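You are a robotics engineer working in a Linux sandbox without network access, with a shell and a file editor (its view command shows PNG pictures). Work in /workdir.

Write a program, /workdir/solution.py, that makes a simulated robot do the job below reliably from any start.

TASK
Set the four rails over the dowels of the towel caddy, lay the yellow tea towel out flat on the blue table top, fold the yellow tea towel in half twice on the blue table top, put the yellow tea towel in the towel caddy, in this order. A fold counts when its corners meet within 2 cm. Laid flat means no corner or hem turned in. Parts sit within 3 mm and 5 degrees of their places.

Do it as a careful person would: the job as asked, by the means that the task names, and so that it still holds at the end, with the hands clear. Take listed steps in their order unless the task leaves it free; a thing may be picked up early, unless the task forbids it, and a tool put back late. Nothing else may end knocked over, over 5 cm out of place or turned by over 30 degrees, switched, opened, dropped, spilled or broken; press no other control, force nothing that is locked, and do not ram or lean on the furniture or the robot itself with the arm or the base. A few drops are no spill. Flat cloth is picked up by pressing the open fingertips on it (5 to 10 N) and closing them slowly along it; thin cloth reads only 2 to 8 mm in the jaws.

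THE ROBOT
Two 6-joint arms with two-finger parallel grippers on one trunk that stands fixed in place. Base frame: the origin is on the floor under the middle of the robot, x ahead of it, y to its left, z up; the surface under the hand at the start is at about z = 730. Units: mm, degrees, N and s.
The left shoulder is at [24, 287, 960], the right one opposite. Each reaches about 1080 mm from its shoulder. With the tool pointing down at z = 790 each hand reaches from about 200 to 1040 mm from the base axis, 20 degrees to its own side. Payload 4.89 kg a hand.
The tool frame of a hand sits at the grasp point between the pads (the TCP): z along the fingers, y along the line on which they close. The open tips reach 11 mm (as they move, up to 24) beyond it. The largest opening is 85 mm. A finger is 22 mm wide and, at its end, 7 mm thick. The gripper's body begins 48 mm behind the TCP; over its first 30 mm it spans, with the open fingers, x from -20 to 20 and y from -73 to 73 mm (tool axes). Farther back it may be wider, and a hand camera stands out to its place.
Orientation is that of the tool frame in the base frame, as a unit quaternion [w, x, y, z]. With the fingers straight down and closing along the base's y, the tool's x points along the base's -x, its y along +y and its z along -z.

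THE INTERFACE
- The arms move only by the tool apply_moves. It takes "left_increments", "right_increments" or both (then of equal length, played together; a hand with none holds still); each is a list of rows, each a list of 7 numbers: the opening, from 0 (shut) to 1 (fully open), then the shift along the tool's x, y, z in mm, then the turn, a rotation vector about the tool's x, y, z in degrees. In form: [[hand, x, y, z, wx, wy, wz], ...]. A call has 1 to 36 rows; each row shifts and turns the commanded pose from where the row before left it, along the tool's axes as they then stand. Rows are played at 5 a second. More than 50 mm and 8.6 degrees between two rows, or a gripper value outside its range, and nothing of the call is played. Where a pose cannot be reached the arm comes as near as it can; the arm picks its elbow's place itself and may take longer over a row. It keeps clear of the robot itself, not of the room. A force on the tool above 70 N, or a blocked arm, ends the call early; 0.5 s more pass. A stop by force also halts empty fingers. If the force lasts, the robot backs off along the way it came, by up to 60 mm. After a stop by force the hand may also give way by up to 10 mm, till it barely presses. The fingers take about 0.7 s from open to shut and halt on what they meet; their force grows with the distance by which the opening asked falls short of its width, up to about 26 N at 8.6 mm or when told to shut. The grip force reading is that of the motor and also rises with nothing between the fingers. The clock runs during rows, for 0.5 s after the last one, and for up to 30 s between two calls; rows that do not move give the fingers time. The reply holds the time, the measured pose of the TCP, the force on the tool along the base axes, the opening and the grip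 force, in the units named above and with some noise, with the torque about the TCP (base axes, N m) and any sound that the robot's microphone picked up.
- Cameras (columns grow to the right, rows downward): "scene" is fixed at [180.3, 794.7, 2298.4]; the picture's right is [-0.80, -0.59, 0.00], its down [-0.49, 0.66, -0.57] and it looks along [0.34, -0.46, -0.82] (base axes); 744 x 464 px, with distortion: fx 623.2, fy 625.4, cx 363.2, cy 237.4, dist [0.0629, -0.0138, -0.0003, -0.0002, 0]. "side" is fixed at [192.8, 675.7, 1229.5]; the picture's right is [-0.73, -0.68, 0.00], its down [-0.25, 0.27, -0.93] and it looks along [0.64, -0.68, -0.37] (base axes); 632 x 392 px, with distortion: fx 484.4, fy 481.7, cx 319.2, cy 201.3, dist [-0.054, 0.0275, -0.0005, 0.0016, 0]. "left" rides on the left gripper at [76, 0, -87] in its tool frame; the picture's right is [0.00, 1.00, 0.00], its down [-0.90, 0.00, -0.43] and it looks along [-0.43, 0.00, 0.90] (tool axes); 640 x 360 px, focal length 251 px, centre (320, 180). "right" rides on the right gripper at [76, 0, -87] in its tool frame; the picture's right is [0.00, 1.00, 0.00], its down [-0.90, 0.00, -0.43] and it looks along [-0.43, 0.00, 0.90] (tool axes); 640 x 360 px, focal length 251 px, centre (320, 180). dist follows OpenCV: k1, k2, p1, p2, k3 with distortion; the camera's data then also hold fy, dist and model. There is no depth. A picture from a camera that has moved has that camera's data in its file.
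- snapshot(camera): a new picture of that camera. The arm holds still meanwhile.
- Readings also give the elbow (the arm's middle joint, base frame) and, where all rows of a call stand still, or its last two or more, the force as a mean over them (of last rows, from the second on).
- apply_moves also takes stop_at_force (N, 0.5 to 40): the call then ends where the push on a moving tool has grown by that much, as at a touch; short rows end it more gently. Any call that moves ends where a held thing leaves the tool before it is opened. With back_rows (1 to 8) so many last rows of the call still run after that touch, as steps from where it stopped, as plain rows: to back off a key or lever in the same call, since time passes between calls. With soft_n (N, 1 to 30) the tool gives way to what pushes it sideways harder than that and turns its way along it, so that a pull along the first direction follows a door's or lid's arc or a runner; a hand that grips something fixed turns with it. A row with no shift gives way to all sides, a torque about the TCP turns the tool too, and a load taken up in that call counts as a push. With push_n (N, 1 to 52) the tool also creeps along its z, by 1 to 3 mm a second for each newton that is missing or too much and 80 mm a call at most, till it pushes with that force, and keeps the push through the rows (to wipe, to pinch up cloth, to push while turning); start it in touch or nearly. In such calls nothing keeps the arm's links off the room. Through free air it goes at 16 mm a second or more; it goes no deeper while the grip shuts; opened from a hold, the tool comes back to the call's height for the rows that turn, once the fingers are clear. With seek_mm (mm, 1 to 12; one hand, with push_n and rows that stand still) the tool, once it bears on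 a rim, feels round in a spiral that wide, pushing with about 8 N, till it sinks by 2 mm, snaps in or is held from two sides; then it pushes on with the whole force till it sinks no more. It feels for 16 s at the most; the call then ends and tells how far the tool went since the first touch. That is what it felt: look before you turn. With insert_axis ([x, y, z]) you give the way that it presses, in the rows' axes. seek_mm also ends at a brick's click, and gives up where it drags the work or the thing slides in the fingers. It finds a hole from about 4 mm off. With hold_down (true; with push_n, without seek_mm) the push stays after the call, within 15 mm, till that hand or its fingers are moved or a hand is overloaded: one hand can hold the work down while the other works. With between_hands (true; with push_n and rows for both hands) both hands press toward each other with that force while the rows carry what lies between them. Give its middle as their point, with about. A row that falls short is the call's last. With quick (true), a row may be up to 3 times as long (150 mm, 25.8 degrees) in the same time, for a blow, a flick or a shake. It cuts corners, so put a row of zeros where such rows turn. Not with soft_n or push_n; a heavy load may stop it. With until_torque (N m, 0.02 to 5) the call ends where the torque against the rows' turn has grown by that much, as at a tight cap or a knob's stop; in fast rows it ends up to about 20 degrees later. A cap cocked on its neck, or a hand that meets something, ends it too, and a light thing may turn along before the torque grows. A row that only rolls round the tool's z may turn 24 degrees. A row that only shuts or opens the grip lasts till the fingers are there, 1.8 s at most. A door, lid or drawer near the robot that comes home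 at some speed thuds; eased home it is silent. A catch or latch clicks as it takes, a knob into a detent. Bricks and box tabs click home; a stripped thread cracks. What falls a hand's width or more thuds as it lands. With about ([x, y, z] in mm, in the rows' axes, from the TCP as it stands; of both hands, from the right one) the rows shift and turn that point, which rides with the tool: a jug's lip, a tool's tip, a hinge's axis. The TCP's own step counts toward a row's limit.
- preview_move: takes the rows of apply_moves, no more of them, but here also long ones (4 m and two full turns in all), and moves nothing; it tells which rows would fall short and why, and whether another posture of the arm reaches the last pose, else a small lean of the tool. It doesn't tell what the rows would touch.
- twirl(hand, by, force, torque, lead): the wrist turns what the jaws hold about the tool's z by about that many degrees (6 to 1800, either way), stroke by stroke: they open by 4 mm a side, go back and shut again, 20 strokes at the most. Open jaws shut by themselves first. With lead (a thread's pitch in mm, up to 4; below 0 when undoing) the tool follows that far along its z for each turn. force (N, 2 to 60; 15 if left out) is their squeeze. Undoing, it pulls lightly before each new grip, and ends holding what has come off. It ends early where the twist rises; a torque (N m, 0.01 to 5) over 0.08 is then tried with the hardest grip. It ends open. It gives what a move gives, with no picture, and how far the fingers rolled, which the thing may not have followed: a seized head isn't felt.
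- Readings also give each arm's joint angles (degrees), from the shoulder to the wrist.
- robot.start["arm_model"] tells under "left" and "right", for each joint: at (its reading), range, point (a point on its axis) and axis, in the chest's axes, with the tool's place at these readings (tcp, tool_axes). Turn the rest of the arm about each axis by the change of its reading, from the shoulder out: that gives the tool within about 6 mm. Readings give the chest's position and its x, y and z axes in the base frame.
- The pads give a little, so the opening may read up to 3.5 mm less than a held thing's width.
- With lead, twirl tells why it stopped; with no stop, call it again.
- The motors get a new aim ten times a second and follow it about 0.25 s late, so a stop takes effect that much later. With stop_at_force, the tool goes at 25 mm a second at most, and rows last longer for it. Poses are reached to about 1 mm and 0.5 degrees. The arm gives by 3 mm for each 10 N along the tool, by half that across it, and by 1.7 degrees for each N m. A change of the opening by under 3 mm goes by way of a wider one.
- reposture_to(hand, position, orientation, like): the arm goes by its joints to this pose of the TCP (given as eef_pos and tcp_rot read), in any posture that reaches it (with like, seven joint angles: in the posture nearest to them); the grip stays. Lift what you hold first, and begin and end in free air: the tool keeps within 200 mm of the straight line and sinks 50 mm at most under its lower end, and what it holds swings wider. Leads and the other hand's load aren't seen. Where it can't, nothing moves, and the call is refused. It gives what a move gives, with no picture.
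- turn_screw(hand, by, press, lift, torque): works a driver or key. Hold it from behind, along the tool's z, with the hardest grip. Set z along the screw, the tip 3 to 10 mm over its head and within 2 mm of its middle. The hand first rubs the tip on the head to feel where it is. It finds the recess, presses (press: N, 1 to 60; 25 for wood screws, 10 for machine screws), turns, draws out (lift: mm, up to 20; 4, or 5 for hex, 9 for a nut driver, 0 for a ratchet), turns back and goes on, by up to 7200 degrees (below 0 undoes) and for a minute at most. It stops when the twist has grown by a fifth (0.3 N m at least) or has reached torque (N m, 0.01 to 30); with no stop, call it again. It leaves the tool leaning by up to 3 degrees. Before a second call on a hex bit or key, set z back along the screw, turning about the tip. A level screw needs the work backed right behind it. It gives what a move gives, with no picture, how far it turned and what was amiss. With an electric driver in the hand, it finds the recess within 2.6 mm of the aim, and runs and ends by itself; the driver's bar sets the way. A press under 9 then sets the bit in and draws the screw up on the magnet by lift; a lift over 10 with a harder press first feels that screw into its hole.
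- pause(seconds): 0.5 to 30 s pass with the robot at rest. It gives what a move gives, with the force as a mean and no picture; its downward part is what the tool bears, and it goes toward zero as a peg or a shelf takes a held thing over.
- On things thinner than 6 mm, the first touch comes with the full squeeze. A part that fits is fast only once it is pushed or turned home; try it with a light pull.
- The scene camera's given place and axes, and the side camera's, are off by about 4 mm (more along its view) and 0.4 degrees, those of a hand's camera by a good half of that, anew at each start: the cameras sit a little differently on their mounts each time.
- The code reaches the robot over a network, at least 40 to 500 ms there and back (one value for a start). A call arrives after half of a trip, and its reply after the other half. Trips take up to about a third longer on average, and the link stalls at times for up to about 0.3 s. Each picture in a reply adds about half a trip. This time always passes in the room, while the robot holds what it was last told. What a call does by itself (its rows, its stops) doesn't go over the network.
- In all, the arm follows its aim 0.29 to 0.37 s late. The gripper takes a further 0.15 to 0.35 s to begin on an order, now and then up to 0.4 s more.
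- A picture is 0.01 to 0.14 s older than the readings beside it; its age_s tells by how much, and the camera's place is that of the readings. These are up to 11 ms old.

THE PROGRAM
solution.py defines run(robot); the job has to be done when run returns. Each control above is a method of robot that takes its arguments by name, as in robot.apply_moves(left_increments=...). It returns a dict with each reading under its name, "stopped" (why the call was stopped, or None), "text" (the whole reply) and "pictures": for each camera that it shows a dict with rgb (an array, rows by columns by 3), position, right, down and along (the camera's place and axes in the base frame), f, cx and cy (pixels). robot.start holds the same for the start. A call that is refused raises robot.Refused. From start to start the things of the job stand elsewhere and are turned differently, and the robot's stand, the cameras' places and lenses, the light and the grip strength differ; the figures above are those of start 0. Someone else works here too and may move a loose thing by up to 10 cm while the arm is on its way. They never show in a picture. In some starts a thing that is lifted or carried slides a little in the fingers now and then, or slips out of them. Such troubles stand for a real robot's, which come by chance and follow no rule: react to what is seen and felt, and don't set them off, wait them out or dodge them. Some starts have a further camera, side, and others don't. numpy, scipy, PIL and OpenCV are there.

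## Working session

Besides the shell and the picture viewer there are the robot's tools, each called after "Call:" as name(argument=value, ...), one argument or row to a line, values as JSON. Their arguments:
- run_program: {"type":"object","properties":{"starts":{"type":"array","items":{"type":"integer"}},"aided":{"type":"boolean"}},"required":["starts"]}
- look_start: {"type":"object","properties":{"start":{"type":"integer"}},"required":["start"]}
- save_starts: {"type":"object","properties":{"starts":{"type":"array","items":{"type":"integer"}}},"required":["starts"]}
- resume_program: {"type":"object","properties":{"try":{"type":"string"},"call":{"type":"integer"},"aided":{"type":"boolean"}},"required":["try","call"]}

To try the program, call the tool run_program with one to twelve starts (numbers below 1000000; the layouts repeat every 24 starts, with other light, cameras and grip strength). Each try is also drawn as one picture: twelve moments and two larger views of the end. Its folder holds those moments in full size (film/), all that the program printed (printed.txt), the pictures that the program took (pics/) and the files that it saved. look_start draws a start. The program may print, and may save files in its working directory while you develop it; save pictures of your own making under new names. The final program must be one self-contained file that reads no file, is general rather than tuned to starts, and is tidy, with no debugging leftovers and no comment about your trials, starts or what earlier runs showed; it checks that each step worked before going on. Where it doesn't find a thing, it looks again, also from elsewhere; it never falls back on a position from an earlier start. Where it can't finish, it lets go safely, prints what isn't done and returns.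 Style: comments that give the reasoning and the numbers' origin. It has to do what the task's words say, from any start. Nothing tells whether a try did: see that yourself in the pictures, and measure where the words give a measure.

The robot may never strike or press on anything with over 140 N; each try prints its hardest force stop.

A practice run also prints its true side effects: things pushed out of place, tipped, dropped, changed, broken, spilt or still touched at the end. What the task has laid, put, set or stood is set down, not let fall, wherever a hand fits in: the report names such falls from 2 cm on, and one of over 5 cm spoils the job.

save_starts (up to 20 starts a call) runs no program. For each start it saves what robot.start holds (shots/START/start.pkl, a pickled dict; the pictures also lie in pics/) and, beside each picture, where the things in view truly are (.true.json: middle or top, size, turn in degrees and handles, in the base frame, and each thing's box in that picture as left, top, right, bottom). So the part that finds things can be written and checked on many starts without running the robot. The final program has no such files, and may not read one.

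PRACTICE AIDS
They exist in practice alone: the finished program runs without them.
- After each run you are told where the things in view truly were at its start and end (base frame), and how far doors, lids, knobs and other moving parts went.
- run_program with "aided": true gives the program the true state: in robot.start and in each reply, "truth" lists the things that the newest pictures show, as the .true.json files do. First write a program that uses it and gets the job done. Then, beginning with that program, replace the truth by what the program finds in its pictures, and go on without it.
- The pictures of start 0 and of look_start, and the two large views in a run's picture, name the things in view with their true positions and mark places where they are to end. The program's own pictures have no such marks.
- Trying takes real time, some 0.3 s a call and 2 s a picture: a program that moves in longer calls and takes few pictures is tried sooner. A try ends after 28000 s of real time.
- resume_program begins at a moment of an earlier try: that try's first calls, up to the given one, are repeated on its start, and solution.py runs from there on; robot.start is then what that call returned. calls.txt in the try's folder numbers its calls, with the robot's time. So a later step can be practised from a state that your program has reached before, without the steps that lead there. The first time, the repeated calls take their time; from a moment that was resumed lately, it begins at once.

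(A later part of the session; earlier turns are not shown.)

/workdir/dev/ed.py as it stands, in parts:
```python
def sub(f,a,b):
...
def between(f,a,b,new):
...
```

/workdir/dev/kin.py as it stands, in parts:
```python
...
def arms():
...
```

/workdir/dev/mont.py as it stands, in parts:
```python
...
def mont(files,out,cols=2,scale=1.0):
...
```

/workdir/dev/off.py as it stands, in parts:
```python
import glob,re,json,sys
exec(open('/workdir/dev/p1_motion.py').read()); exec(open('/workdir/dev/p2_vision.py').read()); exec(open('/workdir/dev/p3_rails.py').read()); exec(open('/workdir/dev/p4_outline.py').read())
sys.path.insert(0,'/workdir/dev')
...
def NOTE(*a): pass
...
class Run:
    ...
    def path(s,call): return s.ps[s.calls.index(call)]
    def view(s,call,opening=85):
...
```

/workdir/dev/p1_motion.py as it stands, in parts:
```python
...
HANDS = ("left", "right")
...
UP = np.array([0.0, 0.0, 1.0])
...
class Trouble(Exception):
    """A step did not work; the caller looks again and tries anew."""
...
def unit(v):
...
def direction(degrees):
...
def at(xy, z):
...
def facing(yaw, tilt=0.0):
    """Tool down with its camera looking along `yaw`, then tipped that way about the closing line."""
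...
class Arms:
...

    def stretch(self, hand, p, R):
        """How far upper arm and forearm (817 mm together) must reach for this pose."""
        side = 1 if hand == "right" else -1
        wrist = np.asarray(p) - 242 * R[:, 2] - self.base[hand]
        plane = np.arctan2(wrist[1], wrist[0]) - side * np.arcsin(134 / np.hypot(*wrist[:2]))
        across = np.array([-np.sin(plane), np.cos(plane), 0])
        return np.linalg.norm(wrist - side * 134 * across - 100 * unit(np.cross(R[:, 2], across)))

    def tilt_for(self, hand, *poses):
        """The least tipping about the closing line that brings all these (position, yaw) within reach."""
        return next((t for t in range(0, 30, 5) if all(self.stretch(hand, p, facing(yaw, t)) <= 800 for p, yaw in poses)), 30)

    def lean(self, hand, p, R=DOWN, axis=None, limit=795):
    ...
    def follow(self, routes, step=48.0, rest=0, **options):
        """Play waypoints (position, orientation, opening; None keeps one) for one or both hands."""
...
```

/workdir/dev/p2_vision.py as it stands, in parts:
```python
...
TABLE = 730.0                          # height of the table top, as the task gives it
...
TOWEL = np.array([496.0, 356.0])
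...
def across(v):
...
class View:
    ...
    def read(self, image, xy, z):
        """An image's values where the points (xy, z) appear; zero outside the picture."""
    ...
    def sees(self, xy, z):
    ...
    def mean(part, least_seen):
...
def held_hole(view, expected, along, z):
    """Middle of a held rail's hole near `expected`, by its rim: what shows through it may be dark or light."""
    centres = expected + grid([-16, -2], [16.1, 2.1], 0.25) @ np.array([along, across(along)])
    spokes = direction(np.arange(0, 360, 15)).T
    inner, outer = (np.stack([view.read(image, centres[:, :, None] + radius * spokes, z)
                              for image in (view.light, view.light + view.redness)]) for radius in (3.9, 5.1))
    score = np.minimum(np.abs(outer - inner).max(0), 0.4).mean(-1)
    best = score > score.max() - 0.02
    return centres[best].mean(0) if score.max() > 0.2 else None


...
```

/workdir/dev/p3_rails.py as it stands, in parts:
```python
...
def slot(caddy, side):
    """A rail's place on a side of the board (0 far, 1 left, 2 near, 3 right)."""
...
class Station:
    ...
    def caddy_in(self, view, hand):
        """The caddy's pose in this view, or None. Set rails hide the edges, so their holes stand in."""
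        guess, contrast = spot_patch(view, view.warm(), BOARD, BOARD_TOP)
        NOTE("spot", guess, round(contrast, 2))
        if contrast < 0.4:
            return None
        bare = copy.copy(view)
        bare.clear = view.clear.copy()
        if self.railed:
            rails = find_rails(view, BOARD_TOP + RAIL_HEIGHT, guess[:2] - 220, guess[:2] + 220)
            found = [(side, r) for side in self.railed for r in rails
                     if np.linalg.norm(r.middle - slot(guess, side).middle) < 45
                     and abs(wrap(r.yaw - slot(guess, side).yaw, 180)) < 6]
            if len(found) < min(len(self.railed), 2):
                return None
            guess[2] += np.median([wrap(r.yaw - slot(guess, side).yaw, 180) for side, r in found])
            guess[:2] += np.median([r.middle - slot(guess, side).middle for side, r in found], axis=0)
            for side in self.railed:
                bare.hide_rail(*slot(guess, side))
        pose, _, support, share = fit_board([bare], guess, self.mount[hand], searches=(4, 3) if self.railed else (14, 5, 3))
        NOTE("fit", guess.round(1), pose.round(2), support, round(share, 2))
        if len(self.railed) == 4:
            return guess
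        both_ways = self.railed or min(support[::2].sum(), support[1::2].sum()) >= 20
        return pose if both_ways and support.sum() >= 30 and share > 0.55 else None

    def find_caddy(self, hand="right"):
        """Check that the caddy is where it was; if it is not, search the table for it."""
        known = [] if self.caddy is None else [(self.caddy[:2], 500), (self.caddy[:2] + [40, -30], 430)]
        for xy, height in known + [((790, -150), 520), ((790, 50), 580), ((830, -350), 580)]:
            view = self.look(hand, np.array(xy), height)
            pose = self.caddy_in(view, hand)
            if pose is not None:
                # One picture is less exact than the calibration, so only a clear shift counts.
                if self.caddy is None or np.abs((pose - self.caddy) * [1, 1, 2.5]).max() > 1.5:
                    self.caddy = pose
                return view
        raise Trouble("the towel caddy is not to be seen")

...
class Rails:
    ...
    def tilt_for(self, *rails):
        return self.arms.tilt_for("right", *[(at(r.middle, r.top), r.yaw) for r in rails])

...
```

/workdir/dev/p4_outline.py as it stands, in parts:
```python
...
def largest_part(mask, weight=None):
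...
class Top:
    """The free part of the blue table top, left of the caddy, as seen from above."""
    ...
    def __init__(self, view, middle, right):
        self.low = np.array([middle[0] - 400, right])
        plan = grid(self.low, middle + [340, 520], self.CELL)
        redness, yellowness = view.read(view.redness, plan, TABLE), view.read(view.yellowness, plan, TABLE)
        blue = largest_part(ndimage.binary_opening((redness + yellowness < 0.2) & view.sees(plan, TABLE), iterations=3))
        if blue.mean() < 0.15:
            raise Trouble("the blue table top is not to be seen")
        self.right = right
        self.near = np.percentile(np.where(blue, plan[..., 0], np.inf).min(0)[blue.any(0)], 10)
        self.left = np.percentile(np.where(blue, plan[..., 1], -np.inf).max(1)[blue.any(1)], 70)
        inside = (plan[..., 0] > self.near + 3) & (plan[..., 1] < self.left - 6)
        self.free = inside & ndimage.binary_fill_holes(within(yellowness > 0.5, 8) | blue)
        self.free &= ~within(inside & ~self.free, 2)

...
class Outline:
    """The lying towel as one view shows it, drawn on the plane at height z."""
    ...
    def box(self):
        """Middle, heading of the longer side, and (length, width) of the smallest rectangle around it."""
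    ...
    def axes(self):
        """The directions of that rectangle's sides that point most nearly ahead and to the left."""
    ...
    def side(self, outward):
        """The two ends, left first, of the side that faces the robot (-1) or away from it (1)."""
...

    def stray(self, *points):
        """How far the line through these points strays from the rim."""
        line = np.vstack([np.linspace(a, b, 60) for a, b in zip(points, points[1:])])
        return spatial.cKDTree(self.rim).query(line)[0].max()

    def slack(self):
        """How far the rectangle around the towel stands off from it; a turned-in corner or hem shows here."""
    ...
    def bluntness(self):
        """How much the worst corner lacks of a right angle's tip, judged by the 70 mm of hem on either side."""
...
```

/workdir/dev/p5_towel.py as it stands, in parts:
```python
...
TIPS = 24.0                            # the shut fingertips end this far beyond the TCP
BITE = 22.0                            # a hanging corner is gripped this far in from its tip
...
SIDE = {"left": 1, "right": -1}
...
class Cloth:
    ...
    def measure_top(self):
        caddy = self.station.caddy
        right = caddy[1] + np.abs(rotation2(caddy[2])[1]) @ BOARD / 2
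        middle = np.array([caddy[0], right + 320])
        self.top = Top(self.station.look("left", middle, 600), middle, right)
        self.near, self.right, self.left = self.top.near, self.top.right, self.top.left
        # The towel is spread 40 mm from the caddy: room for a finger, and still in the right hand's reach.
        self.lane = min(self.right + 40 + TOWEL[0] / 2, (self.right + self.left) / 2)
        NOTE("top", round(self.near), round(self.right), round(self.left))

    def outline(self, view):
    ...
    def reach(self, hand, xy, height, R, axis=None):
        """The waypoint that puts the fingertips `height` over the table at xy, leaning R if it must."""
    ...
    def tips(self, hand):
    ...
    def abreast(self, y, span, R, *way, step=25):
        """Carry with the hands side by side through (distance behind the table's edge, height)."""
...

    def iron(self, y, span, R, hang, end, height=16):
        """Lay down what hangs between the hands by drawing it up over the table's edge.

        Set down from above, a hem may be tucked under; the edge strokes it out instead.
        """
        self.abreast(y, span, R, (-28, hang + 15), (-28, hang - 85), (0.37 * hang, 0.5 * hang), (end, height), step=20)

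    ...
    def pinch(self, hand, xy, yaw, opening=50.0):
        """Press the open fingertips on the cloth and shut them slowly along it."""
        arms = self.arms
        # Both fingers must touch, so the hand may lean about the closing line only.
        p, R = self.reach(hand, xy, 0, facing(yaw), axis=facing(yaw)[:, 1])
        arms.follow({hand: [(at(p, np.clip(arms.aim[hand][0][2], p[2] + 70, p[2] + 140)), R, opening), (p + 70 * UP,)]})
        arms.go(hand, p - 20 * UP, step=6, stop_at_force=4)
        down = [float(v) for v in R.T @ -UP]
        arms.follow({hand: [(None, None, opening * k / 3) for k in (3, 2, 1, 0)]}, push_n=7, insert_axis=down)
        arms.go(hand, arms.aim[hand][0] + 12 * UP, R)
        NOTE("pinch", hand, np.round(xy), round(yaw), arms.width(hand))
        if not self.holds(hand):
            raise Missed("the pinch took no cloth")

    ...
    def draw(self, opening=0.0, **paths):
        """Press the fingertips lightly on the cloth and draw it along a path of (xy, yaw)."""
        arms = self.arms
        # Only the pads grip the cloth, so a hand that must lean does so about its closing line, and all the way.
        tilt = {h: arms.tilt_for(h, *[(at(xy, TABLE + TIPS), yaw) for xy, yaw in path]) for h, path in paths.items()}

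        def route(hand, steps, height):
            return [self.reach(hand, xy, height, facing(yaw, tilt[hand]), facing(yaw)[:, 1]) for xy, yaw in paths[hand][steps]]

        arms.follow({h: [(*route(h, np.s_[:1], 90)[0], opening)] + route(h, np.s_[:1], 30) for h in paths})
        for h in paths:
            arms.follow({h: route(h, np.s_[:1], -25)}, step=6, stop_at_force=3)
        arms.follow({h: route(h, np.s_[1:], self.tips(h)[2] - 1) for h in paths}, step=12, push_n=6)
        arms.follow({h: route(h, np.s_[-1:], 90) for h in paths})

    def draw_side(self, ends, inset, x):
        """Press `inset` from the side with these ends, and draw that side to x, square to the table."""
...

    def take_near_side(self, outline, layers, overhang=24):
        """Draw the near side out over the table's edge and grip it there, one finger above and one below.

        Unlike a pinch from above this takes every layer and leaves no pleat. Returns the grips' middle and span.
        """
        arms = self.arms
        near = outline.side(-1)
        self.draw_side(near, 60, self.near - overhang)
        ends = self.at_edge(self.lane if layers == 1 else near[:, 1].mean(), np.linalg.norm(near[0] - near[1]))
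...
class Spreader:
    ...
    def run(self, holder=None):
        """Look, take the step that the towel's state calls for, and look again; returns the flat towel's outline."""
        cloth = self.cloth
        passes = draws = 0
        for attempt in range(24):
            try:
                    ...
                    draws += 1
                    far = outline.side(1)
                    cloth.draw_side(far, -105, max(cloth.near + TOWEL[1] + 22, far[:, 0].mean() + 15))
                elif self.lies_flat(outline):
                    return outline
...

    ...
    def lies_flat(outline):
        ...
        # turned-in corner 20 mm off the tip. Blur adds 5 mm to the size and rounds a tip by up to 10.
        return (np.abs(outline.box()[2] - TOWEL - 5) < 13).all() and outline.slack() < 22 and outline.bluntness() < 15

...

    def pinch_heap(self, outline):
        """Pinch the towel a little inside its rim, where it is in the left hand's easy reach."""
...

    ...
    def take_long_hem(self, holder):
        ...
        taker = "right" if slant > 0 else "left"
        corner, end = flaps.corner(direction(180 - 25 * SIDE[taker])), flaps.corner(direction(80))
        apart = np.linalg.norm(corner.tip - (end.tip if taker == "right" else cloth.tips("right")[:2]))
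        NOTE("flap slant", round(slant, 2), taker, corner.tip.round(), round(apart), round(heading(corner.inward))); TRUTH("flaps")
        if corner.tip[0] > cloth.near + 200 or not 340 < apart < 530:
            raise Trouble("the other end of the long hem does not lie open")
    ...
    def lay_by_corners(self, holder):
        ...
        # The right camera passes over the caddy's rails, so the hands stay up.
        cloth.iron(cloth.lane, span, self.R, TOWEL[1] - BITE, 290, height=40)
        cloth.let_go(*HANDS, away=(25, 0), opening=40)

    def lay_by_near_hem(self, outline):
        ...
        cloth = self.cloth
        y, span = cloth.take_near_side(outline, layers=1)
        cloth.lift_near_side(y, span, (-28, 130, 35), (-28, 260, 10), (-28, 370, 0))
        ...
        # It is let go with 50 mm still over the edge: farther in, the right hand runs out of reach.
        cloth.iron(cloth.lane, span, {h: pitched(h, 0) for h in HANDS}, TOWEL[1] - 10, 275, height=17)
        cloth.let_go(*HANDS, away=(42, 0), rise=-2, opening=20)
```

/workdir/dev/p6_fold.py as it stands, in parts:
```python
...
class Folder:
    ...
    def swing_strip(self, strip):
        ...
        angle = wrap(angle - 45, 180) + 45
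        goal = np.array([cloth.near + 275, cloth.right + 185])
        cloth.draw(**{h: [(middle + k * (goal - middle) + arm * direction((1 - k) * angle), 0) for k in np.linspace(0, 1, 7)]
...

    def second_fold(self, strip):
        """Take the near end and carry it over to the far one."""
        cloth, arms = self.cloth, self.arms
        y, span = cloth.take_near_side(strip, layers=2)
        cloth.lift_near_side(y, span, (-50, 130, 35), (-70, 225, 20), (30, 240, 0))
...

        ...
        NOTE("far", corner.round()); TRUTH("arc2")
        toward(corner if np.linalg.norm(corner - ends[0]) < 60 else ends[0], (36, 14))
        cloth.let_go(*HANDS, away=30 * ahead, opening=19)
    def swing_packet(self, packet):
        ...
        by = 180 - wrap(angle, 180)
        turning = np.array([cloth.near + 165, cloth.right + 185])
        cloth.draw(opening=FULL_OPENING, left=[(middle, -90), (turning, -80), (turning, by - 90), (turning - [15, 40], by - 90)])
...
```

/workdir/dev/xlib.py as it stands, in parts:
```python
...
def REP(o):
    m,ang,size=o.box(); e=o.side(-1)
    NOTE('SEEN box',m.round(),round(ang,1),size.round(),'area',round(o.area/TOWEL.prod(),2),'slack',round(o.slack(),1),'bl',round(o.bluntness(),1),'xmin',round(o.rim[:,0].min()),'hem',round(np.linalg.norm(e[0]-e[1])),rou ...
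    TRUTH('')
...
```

View /tmp/m.jpg

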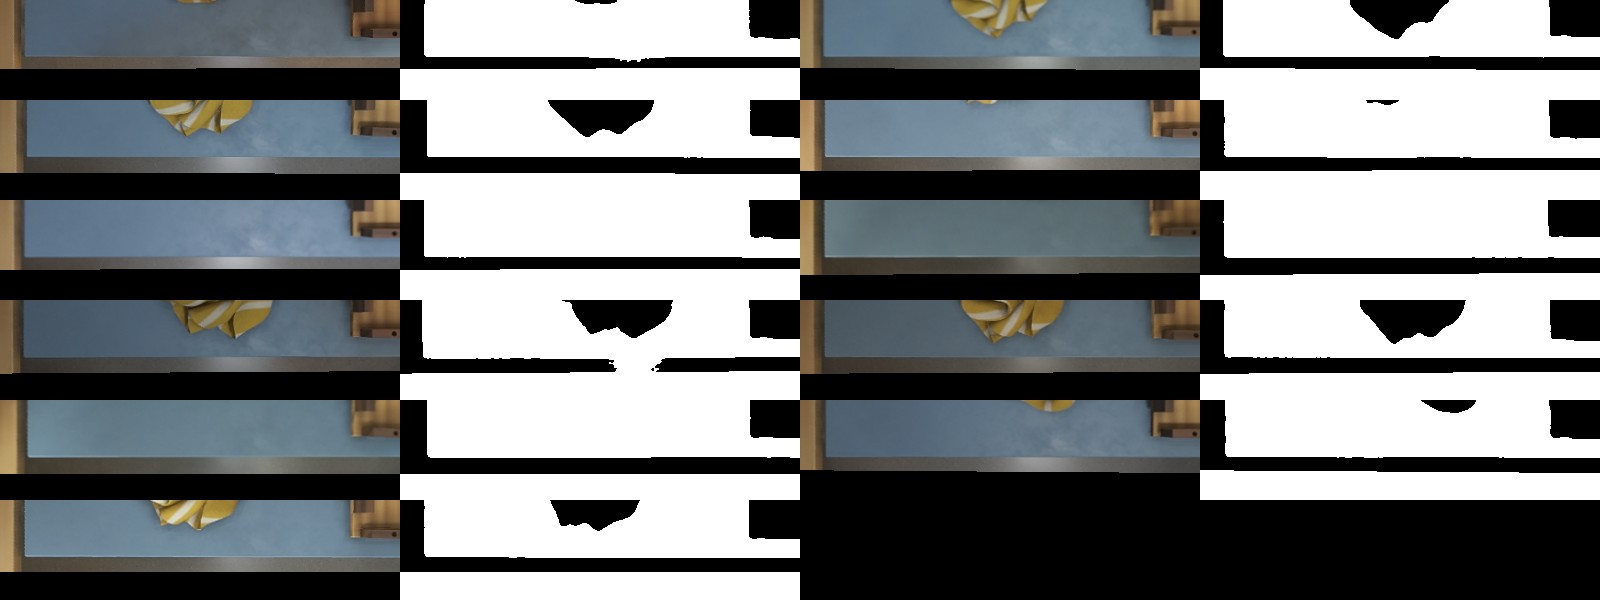

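```bash
cd /workdir; for x in "29 19[3-6]" "32 47[0-4]" "36 37[1-5]"; do set -- $x; echo $1; awk -v r=" $2 " '$0 ~ r' runs/045_start$1/moves.log | cut -c1-100 | tail -4; done; grep -h -B1 -A1 "flap slant" runs/045_*/notes.log | grep -v -E "^--" | cut -c1-140 | grep -v diagonal; grep -A1 -E "^\[(263|278)\] SEEN" runs/045_start30/notes.log | grep TRUE; grep -E "^\[2(6[4-9]|7.)\] pinch" runs/045_start30/notes.log; grep -h -A3 "STEP first_fold" runs/045_*/notes.log >/dev/null; grep -h -A1 -E "SEEN box.* \[(49|50).\. 1[89].\.\]" runs/045_*/notes.log | grep TRUE | cut -c1-120
```

```text
29
left 0.2 [815.8 516.1 729. ] [817.7, 514.6, 755.5] [-0.2, -0.1, 1.9] 0.1 22.4 428.6 194 stopped in r
right 1.9 [787.1 260.5 721.1] [786.0, 262.4, 755.5] [0.5, -0.7, 0.7] 0.0 24.8 430.7 195 stopped in r
left 0.1 [858.3 514.  754.5] [858.3, 514.1, 755.2] [-1.5, -0.1, 6.1] 0.1 22.0 432.8 196 
right 0.5 [839.6 258.2 753. ] [828.1, 257.4, 758.9] [0.1, 0.2, 0.3] 0.0 25.1 432.8 196 
32
left 0.3 [898.2 679.5 750.7] [898.2, 680.0, 755.8] [-1.2, -0.2, 7.6] 12.4 22.4 989.1 471 
left 0.2 [898.2 680.  767.8] [897.7, 679.0, 763.4] [-0.4, -0.4, -0.6] 12.5 21.7 990.1 472 
right 0.3 [873.1 117.1 912. ] [872.4, 118.6, 909.7] [0.5, 0.0, 0.0] 39.6 0.0 993.0 473 
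right 103.4 [707.8 317.7 818.7] [818.4, 179.3, 903.7] [0.8, -0.1, -0.8] 49.5 0.0 995.0 474 
36
left 0.3 [906.8 634.6 750.4] [907.1, 634.0, 755.5] [-1.7, 0.3, 8.1] 3.9 12.3 858.7 372 
left 0.3 [907.1 634.  767.5] [906.0, 633.9, 763.6] [-0.3, -0.1, 0.2] 3.9 12.0 859.7 373 
right 0.2 [873.5 117.1 912. ] [873.0, 117.7, 910.2] [-1.0, -0.9, 0.8] 40.0 0.1 862.4 374 
right 118.9 [736.5 261.9 815.1] [849.3, 141.9, 905.2] [-0.8, -0.3, -0.1] 50.0 0.1 864.0 375 
[179] flap slant -0.98 left [641. 473.] 421 -12
[179] TRUE flaps [[637,469,736],[870,115,829],[698,298,731],[926,674,731]] 0.54 829.0 [354, 434, 270, 440]
[318] flap slant -0.98 left [656. 495.] 432 -9
[318] TRUE flaps [[653,337,731],[937,651,749],[653,493,742],[875,122,776]] 0.53 804.0 [312, 424, 325, 434]
[254] flap slant -0.52 left [724. 512.] 420 -20
[254] TRUE flaps [[867,99,795],[722,512,731],[870,633,731],[653,279,731]] 0.45 823.0 [287, 442, 191, 415]
[428] flap slant 0.99 right [681. 305.] 449 6
[428] TRUE flaps [[679,309,734],[927,668,754],[641,486,731],[874,113,790]] 0.56 825.0 [282, 437, 340, 444]
[192] flap slant -0.2 left [610. 300.] 319 8
[192] TRUE flaps [[892,111,756],[745,533,736],[859,688,731],[610,298,731]] 0.61 794.0 [339, 447, 192, 463]
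[241] flap slant -0.94 left [665. 516.] 443 -13
[241] TRUE flaps [[881,128,768],[664,515,733],[936,711,735],[640,343,731]] 0.56 800.0 [325, 445, 335, 472]
[412] flap slant -0.89 left [710. 539.] 443 -16
[412] TRUE flaps [[708,538,734],[875,116,768],[628,335,731],[920,715,731]] 0.57 793.0 [276, 455, 332, 479]
[172] flap slant 0.54 right [754.  86.] 450 19
[172] TRUE flaps [[869,23,772],[658,325,731],[902,505,747],[754,86,731]] 0.45 832.0 [137, 371, 304, 445]
[377] flap slant 0.99 right [627. 228.] 449 9
[377] TRUE flaps [[626,230,731],[881,573,731],[716,430,732],[876,19,785]] 0.56 796.0 [332, 427, 218, 444]
[177] flap slant -0.75 left [705. 464.] 383 -15
[177] TRUE flaps [[876,124,752],[704,464,731],[892,655,752],[634,295,731]] 0.47 821.0 [297, 382, 269, 443]
[316] flap slant -0.86 left [657. 464.] 407 -18
[316] TRUE flaps [[901,611,753],[703,218,742],[861,94,812],[656,465,731]] 0.54 837.0 [286, 440, 213, 432]
[235] flap slant 0.99 right [673. 219.] 474 9
[235] TRUE flaps [[869,10,791],[649,415,735],[928,609,745],[671,221,731]] 0.57 820.0 [296, 464, 340, 466]
[360] flap slant 0.97 right [667. 167.] 449 16
[360] TRUE flaps [[874,556,742],[662,170,731],[875,-11,797],[709,370,754]] 0.52 835.0 [249, 441, 287, 418]
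[233] flap slant -0.96 left [674. 366.] 389 -13
[233] TRUE flaps [[863,10,759],[670,364,731],[904,575,733],[601,208,731]] 0.57 818.0 [330, 404, 315, 476]
[363] flap slant -0.46 left [613. 205.] 305 2
[363] TRUE flaps [[900,564,739],[606,191,731],[853,11,788],[726,439,731]] 0.57 815.0 [214, 475, 311, 450]
[420] flap slant -0.65 left [608. 193.] 302 0
[420] TRUE flaps [[892,544,731],[602,184,731],[832,-3,768],[734,390,731]] 0.54 822.0 [221, 462, 299, 407]
[252] flap slant 0.99 right [629. 303.] 464 11
[252] TRUE flaps [[878,121,776],[719,517,732],[898,687,731],[629,306,731]] 0.54 816.0 [313, 429, 247, 466]
[468] flap slant 0.83 right [674. 329.] 448 7
[468] TRUE flaps [[610,518,731],[881,131,791],[673,328,731],[899,713,739]] 0.58 792.0 [349, 476, 293, 447]
[179] flap slant -0.91 left [608. 298.] 318 6
[179] TRUE flaps [[888,124,761],[700,489,731],[875,667,731],[608,295,731]] 0.57 817.0 [329, 412, 250, 458]
[220] flap slant -0.89 left [700. 548.] 454 -19
[220] TRUE flaps [[878,131,794],[697,545,731],[897,721,740],[637,327,733]] 0.56 812.0 [317, 456, 267, 472]
[326] flap slant -0.34 left [750. 526.] 414 -28
[326] TRUE flaps [[753,526,732],[872,122,776],[631,251,731],[868,679,731]] 0.58 815.0 [191, 423, 277, 489]
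[386] flap slant 1.0 right [657. 315.] 442 8
[386] TRUE flaps [[656,442,731],[860,115,771],[654,318,731],[925,668,731]] 0.53 816.0 [351, 387, 292, 443]
[294] flap slant 0.9 right [648.  76.] 454 16
[294] TRUE flaps [[754,370,731],[878,-77,776],[647,75,731],[958,417,750]] 0.5 810.0 [210, 466, 280, 463]
[468] flap slant 0.95 right [669. 109.] 482 13
[468] TRUE flaps [[876,-78,788],[652,313,732],[932,515,737],[670,107,731]] 0.55 813.0 [283, 454, 345, 485]
[176] flap slant 0.99 right [633. 297.] 484 5
[176] TRUE flaps [[868,105,773],[707,464,732],[929,675,735],[632,298,731]] 0.56 822.0 [308, 396, 306, 480]
[369] flap slant 0.93 right [700. 269.] 450 19
[369] TRUE flaps [[897,670,731],[698,271,733],[872,110,770],[673,453,746]] 0.46 818.0 [312, 446, 240, 397]
[263] TRUE  [[609,22,732],[622,518,735],[958,523,734],[948,52,752]] 0.96 752.0 [341, 496, 336, 471]
[278] TRUE  [[614,41,739],[635,535,738],[599,531,731],[623,39,731]] 0.51 748.0 [12, 494, 37, 493]
[267] pinch left [786. 504.] -90 2.5
[271] pinch right [786.  48.] -90 2.3
[263] TRUE  [[615,637,732],[615,146,737],[619,142,731],[616,639,731]] 0.5 746.0 [2, 491, 8, 497]
[345] TRUE  [[617,145,731],[619,643,731],[618,647,733],[615,151,732]] 0.51 738.0 [6, 498, 5, 496]
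[369] TRUE  [[596,360,731],[1086,375,732],[1091,377,733],[602,362,732]] 0.51 747.0 [6, 490, 5, 489]
[449] TRUE  [[618,42,733],[617,535,732],[620,536,731],[618,39,731]] 0.51 740.0 [4, 493, 3, 497]
[458] TRUE  [[586,213,732],[1051,352,732],[1053,350,731],[585,210,731]] 0.46 776.0 [3, 485, 3, 488]
[467] TRUE  [[610,232,732],[1092,278,732],[1094,275,731],[608,230,731]] 0.46 773.0 [3, 484, 4, 488]
[258] TRUE  [[636,131,732],[617,624,736],[618,635,733],[629,137,731]] 0.5 755.0 [9, 493, 11, 498]
[282] TRUE  [[595,334,732],[1081,369,736],[1092,369,733],[601,340,731]] 0.5 756.0 [9, 487, 11, 492]
[431] TRUE  [[619,539,735],[619,47,733],[621,36,731],[622,533,731]] 0.51 745.0 [8, 492, 11, 497]
[440] TRUE  [[1056,348,737],[591,220,733],[581,213,731],[1053,346,733]] 0.46 773.0 [5, 482, 12, 490]
[318] TRUE  [[752,25,731],[704,446,745],[583,532,570],[583,46,549]] 0.51 747.0 [249, 424, 229, 486]
[369] TRUE  [[619,137,732],[614,633,733],[617,638,731],[624,140,731]] 0.51 742.0 [6, 496, 6, 498]
[397] TRUE  [[597,355,732],[1089,378,733],[1095,376,731],[600,350,731]] 0.5 747.0 [6, 493, 7, 496]
[267] TRUE  [[622,143,737],[618,634,732],[616,647,734],[616,151,738]] 0.51 744.0 [10, 491, 13, 496]
[289] TRUE  [[594,347,737],[1080,377,732],[1092,380,734],[601,355,738]] 0.5 750.0 [11, 487, 13, 492]
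[366] TRUE  [[628,440,731],[622,-57,731],[620,-56,732],[622,434,735]] 0.52 743.0 [9, 497, 2, 490]
[291] TRUE  [[621,137,731],[618,632,732],[615,641,734],[618,151,733]] 0.51 744.0 [14, 495, 10, 490]
[315] TRUE  [[592,342,731],[1079,382,732],[1087,386,734],[604,347,733]] 0.49 756.0 [13, 489, 9, 485]
```

```bash
cd /workdir; python3 - <<'E'
import sys; sys.path.insert(0,'dev')
from mont import mont
import cv2
def g(s,n):
    im=cv2.imread('runs/045_start%d/o%04d.png'%(s,n))[20:430,110:610].copy(); cv2.putText(im,'%d %d'%(s,n),(5,15),0,.5,(0,255,0)); return im
mont([g(27,192),g(31,363),g(31,420),g(34,179),g(29,192),g(30,263),g(30,278),g(28,458),g(35,375),g(34,340),g(36,384),g(32,468)],'/tmp/m.jpg',4,0.8)
E
```

```text
(no output)
```

View /tmp/m.jpg

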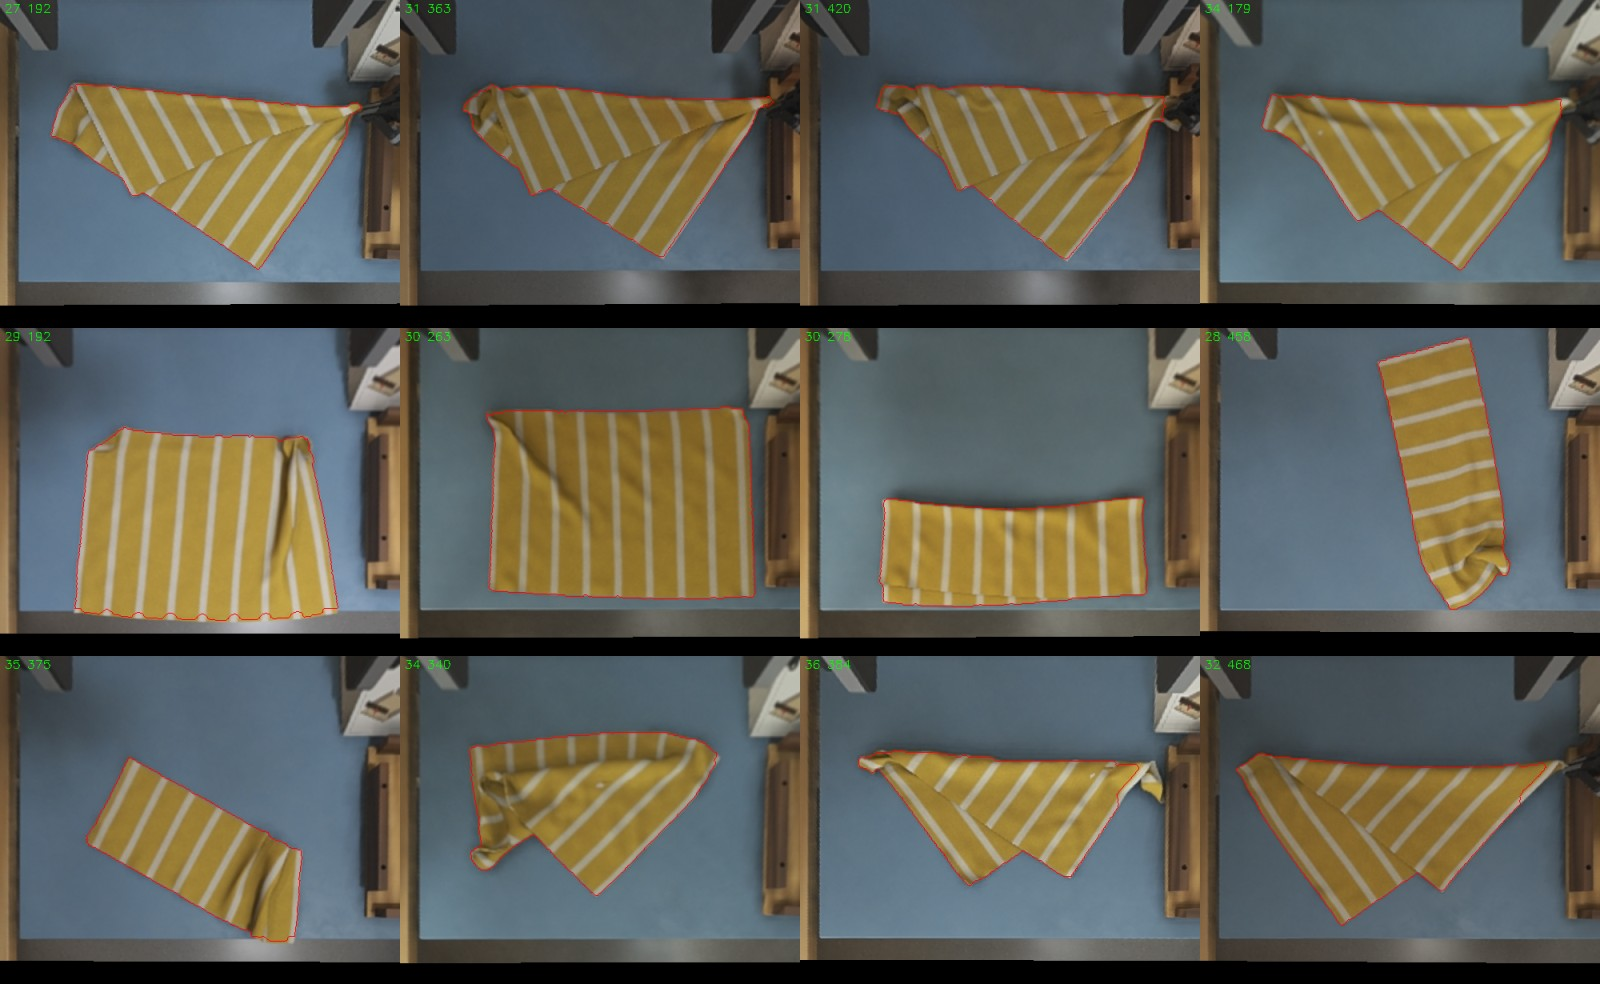

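```bash
cd /workdir; python3 - <<'E'
import sys; sys.path.insert(0,'dev')
from ed import sub, between
f='p1_motion.py'
sub(f,'''    def tilt_for(self, hand, *poses):
        """The least tipping about the closing line that brings all these (position, yaw) within reach."""
        return next((t for t in range(0, 30, 5) if all(self.stretch(hand, p, facing(yaw, t)) <= 800 for p, yaw in poses)), 30)
''','''    def tilt_for(self, hand, poses, most):
        """The least tipping about the closing line that brings all these (position, yaw) within reach."""
        return next((t for t in range(0, most, 5) if all(self.stretch(hand, p, facing(yaw, t)) <= 800 for p, yaw in poses)), most)
''')
f='p2_vision.py'
sub(f,'''    score = np.minimum(np.abs(outer - inner).max(0), 0.4).mean(-1)
    best = score > score.max() - 0.02
    return centres[best].mean(0) if score.max() > 0.2 else None''','''    # The share of the rim that shows a step in brightness: over 0.75 at a hole, under 0.45 on plain wood.
    score = np.minimum(np.abs(outer - inner).max(0) / 0.15, 1).mean(-1)
    return centres[score > 0.93 * score.max()].mean(0) if score.max() > 0.58 else None''')
f='p3_rails.py'
sub(f,'*[(at(r.middle, r.top), r.yaw) for r in rails])','[(at(r.middle, r.top), r.yaw) for r in rails], most=30)')
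sub(f,'''            if len(found) < min(len(self.railed), 2):
''','''            unmoved = any(np.linalg.norm(r.middle - slot(self.caddy, side).middle) < 3 for side, r in found)
            if len(found) < min(len(self.railed), 2) and not unmoved:
''')
sub(f,"[(self.caddy[:2], 500), (self.caddy[:2] + [40, -30], 430)]","[(self.caddy[:2], 500), (self.caddy[:2] + [70, -30], 540), (self.caddy[:2] + [110, 0], 380)]")
f='p4_outline.py'
between(f,'''        blue = largest_part(ndimage.binary_opening((redness''','''        self.left = np''','''        # Against the blue in this very view, the grey floor is warmer by 0.35, and by 0.2 in its glare.
        warmth, seen = redness + yellowness, view.sees(plan, TABLE)
        warmth -= np.median(np.r_[warmth[seen & (warmth < 0.2)], 0])
        blue = largest_part(ndimage.binary_opening((warmth < 0.17) & seen, iterations=3))
        if blue.mean() < 0.15:
            raise Trouble("the blue table top is not to be seen")
        self.right = right
        # Where the towel covers the edge, the blue begins later; the edge is where most of it begins at once.
        begins = np.where(blue, plan[..., 0], np.inf).min(0)[blue.any(0)]
        together = np.abs(begins - begins[begins < begins.min() + 60, None]) < 3
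        self.near = begins[together[together.sum(1).argmax()]].mean() - self.CELL / 2
''')
sub(f,'''    def stray(self''','''    def hems(self):
        """The lengths of the far, near, left and right side, from tip to tip."""
        far, near = self.side(1), self.side(-1)
        return np.linalg.norm([far[0] - far[1], near[0] - near[1], *(far - near)], axis=1)

    def stray(self''')
f='p5_towel.py'
between(f,'''    def iron(self''','''    def stretch(self''','''    def iron(self, y, span, R, hang, end, height=16, pull=0):
        """Lay down what hangs between the hands by drawing it up over the table's edge.

        Set down from above, a hem may be tucked under; the edge strokes it out instead. A level `pull`
        at the end makes the held hem lean forward, the way it is to fall.
        """
        rest = hang - pull
        self.abreast(y, span, R, (-28, hang + 15), (-28, rest - 85), (0.37 * rest, 0.5 * rest), (end - pull, height), (end, height), step=20)

''')
sub(f,'''        arms.follow({hand: [(at(p, np.clip(arms.aim[hand][0][2], p[2] + 70, p[2] + 140)), R, opening), (p + 70 * UP,)]})
''','''        # It turns where it reaches in any posture, which is up to 850 mm from its base.
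        out = (p - arms.base[hand])[:2]
        easy = at(p[:2] - unit(out) * max(np.linalg.norm(out) - 850, 0), np.clip(arms.aim[hand][0][2], p[2] + 100, p[2] + 140))
        far_out = np.linalg.norm((arms.aim[hand][0] - arms.base[hand])[:2]) > 900
        arms.follow({hand: [(easy, None if far_out else R, opening), (easy, R), (p + 70 * UP,)]})
''')
between(f,'''        # Only the pads grip the cloth''','''        arms.follow({h: [(*route''','''        # A leaning hand must still push straight down, or it judders and loses the cloth. A call takes one
        # such direction only, so both hands lean alike.
        tilt = max(arms.tilt_for(h, [(at(xy, TABLE + TIPS), yaw) for xy, yaw in path], most=40) for h, path in paths.items())
        down = [float(v) for v in facing(0, tilt).T @ -UP]

        def route(hand, steps, height):
            return [self.reach(hand, xy, height, facing(yaw, tilt)) for xy, yaw in paths[hand][steps]]

''')
sub(f,'self.tips(h)[2] - 1) for h in paths}, step=12, push_n=6)','self.tips(h)[2] - 0.5) for h in paths}, step=12, push_n=5, insert_axis=down)')
sub(f,'''    def take_near_side(self, outline, layers, overhang=24):''','''    def take_near_side(self, outline, layers, overhang):''')
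sub(f,'''                    far = outline.side(1)
                    cloth.draw_side(far, -105, max(cloth.near + TOWEL[1] + 22, far[:, 0].mean() + 15))
''','''                    self.draw_in(outline)
''')
sub(f,'''    def pinch_heap(self, outline):''','''    def draw_in(self, outline):
        """Draw a spread towel wholly on to the table, pressing as far from its far hem as it stands being pushed."""
        ahead, left = outline.axes()
        far = (outline.rim @ ahead).max() * ahead + outline.box()[0] @ left * left
        ends = far + np.outer((1, -1), left) * outline.box()[2][0] / 2
        self.cloth.draw_side(ends, -110, max(self.cloth.near + TOWEL[1] + 24, far[0] + 15))

    def pinch_heap(self, outline):''')
sub(f,'''        return (np.abs(outline.box()[2] - TOWEL - 5) < 13).all() and outline.slack() < 22 and outline.bluntness() < 15''','''        sized = (np.abs(outline.box()[2] - TOWEL - 5) < 13).all() and (outline.hems() > 0.96 * TOWEL.repeat(2)).all()
        return sized and outline.slack() < 22 and outline.bluntness() < 15''')
between(f,'''        corner, end = flaps.corner(direction(180 - 25''','''        NOTE("flap slant"''','''        end = flaps.corner(direction(80))
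        ends = {"left": end.tip, "right": cloth.tips("right")[:2]}
        mate = ends[HANDS[taker == "left"]]
        corner = flaps.corner(direction(180 - 25 * SIDE[taker]))
        if np.linalg.norm(corner.tip - mate) < 360:                 # the lower flap's tip; the upper one stands out beside it
            corner = flaps.corner(SIDE[taker] * across(unit(ends[taker] - corner.tip)))
        apart = np.linalg.norm(corner.tip - mate)
''')
sub(f,'not 340 < apart < 530','not 360 < apart < 530')
sub(f,'TOWEL[1] - BITE, 290, height=40)','TOWEL[1] - BITE, 290, height=40, pull=50)')
sub(f,'cloth.take_near_side(outline, layers=1)','cloth.take_near_side(outline, layers=1, overhang=18)')
sub(f,'TOWEL[1] - 10, 275, height=17)','TOWEL[1] - 10, 278, height=17, pull=50)')
f='p6_fold.py'
between(f,'''        goal = np.array([cloth.near + 275''','''    def second_fold''','''        goal = np.array([cloth.near + 260, cloth.middle])
        # The fingertips turn with the cloth, or they would twist it. It gets away from the edge early.
        cloth.draw(**{h: [(middle + np.sin(k * np.pi / 2) * (goal - middle) + arm * direction((1 - k) * angle), -k * angle)
                          for k in np.linspace(0, 1, 7)] for h, arm in (("left", 90), ("right", -160))})

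''')
sub(f,'cloth.take_near_side(strip, layers=2)','cloth.take_near_side(strip, layers=2, overhang=21)')
sub(f,'ends[0], (36, 14))','ends[0], (33, 14))')
sub(f,'np.array([cloth.near + 165, cloth.right + 185])','np.array([cloth.near + 165, cloth.middle])')
sub('p5_towel.py','''        NOTE("top",''','''        # Once it is narrower, it is worked on where both hands reach alike.
        self.middle = max(self.right + 185, 180)
        NOTE("top",''')
sub('xlib.py',"'hem',round(np.linalg.norm(e[0]-e[1])),round(o.stray(*e))","'hem',o.hems().round().astype(int).tolist(),round(o.stray(*e))")
E
cat > /tmp/tp.py <<'E'
exec(open('/workdir/dev/off.py').read())
for d in sorted(glob.glob('runs/045_*')):
    r=Run(d); l=next((l for l in r.notes if '] top' in l),None)
    if not l: continue
    c=int(l[1:l.index(']')]); v=r.view(c); right=float(l.split()[3])
    t=Top(v,np.array([785,right+320]),right); print(d[-2:],l,round(t.near,1),round(t.left))
    for i,l in enumerate(r.notes):
        m=re.match(r'\[(\d+)\] SEEN box .* area (\S+) .* xmin (\d+)',l)
        if m and float(m[2])>0.94 and int(m[3])>588:
            o=Outline(r.view(int(m[1])),t); print('   ',m[1],o.hems().round(),r.notes[i+1].split(']]')[-1])
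    for i,l in enumerate(r.notes):
        if 'flap slant' in l and int(l.split()[-2])<360:
            o=Outline(r.view(int(l[1:l.index(']')])),t); c=o.corner(direction(155)); e=o.corner(direction(80)); c=o.corner(across(unit(e.tip-c.tip))); print('   flap',c.tip,r.notes[i+1][:80])
E
python3 /tmp/tp.py
```

```text
25 [136] top 582 99 749 587.8 747
    248 [473. 489. 353. 351.]  1.0 737.0 [354, 490, 352, 487]
26 [215] top 585 97 749 585.1 749
    456 [440. 489. 349. 355.]  0.99 752.0 [353, 444, 311, 493]
27 [133] top 584 104 748 585.5 748
    265 [435. 490. 350. 356.]  0.97 748.0 [349, 447, 310, 495]
    330 [485. 495. 350. 357.]  0.99 742.0 [352, 484, 355, 497]
    445 [476. 491. 349. 356.]  0.98 737.0 [350, 477, 356, 495]
   flap [747.45625 533.     ] [192] TRUE flaps [[892,111,756],[745,533,736],[859,688,731],[610,298,731]] 0.61 
28 [128] top 585 -1 649 584.5 647
    434 [491. 489. 345. 360.]  1.0 747.0 [351, 491, 349, 489]
29 [138] top 585 98 748 584.6 748
    206 [428. 492. 353. 337.]  0.96 764.0 [325, 428, 314, 494]
    243 [483. 487. 348. 359.]  1.0 737.0 [358, 490, 353, 489]
30 [164] top 583 0 652 584.0 650
    263 [477. 492. 329. 356.]  0.96 752.0 [341, 496, 336, 471]
    416 [485. 489. 356. 351.]  0.98 742.0 [356, 491, 352, 485]
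31 [188] top 562 -3 651 584.4 649
   flap [725.44444444 439.5       ] [363] TRUE flaps [[900,564,739],[606,191,731],[853,11,788],[726,439,731]] 0.57 8
   flap [735.94444444 391.5       ] [420] TRUE flaps [[892,544,731],[602,184,731],[832,-3,768],[734,390,731]] 0.54 8
32 [213] top 584 99 747 584.0 747
    354 [485. 492. 354. 365.]  1.0 747.0 [354, 497, 355, 483]
34 [137] top 584 106 750 584.1 750
    252 [465. 494. 354. 356.]  0.98 741.0 [349, 472, 353, 497]
   flap [701.09345794 490.        ] [179] TRUE flaps [[888,124,761],[700,489,731],[875,667,731],[608,295,731]] 0.57 
35 [243] top 585 -98 550 584.4 548
    351 [488. 482. 354. 360.]  1.0 736.0 [355, 495, 355, 489]
36 [137] top 585 99 747 584.3 747
    276 [482. 484. 354. 355.]  0.99 739.0 [353, 486, 355, 488]
```

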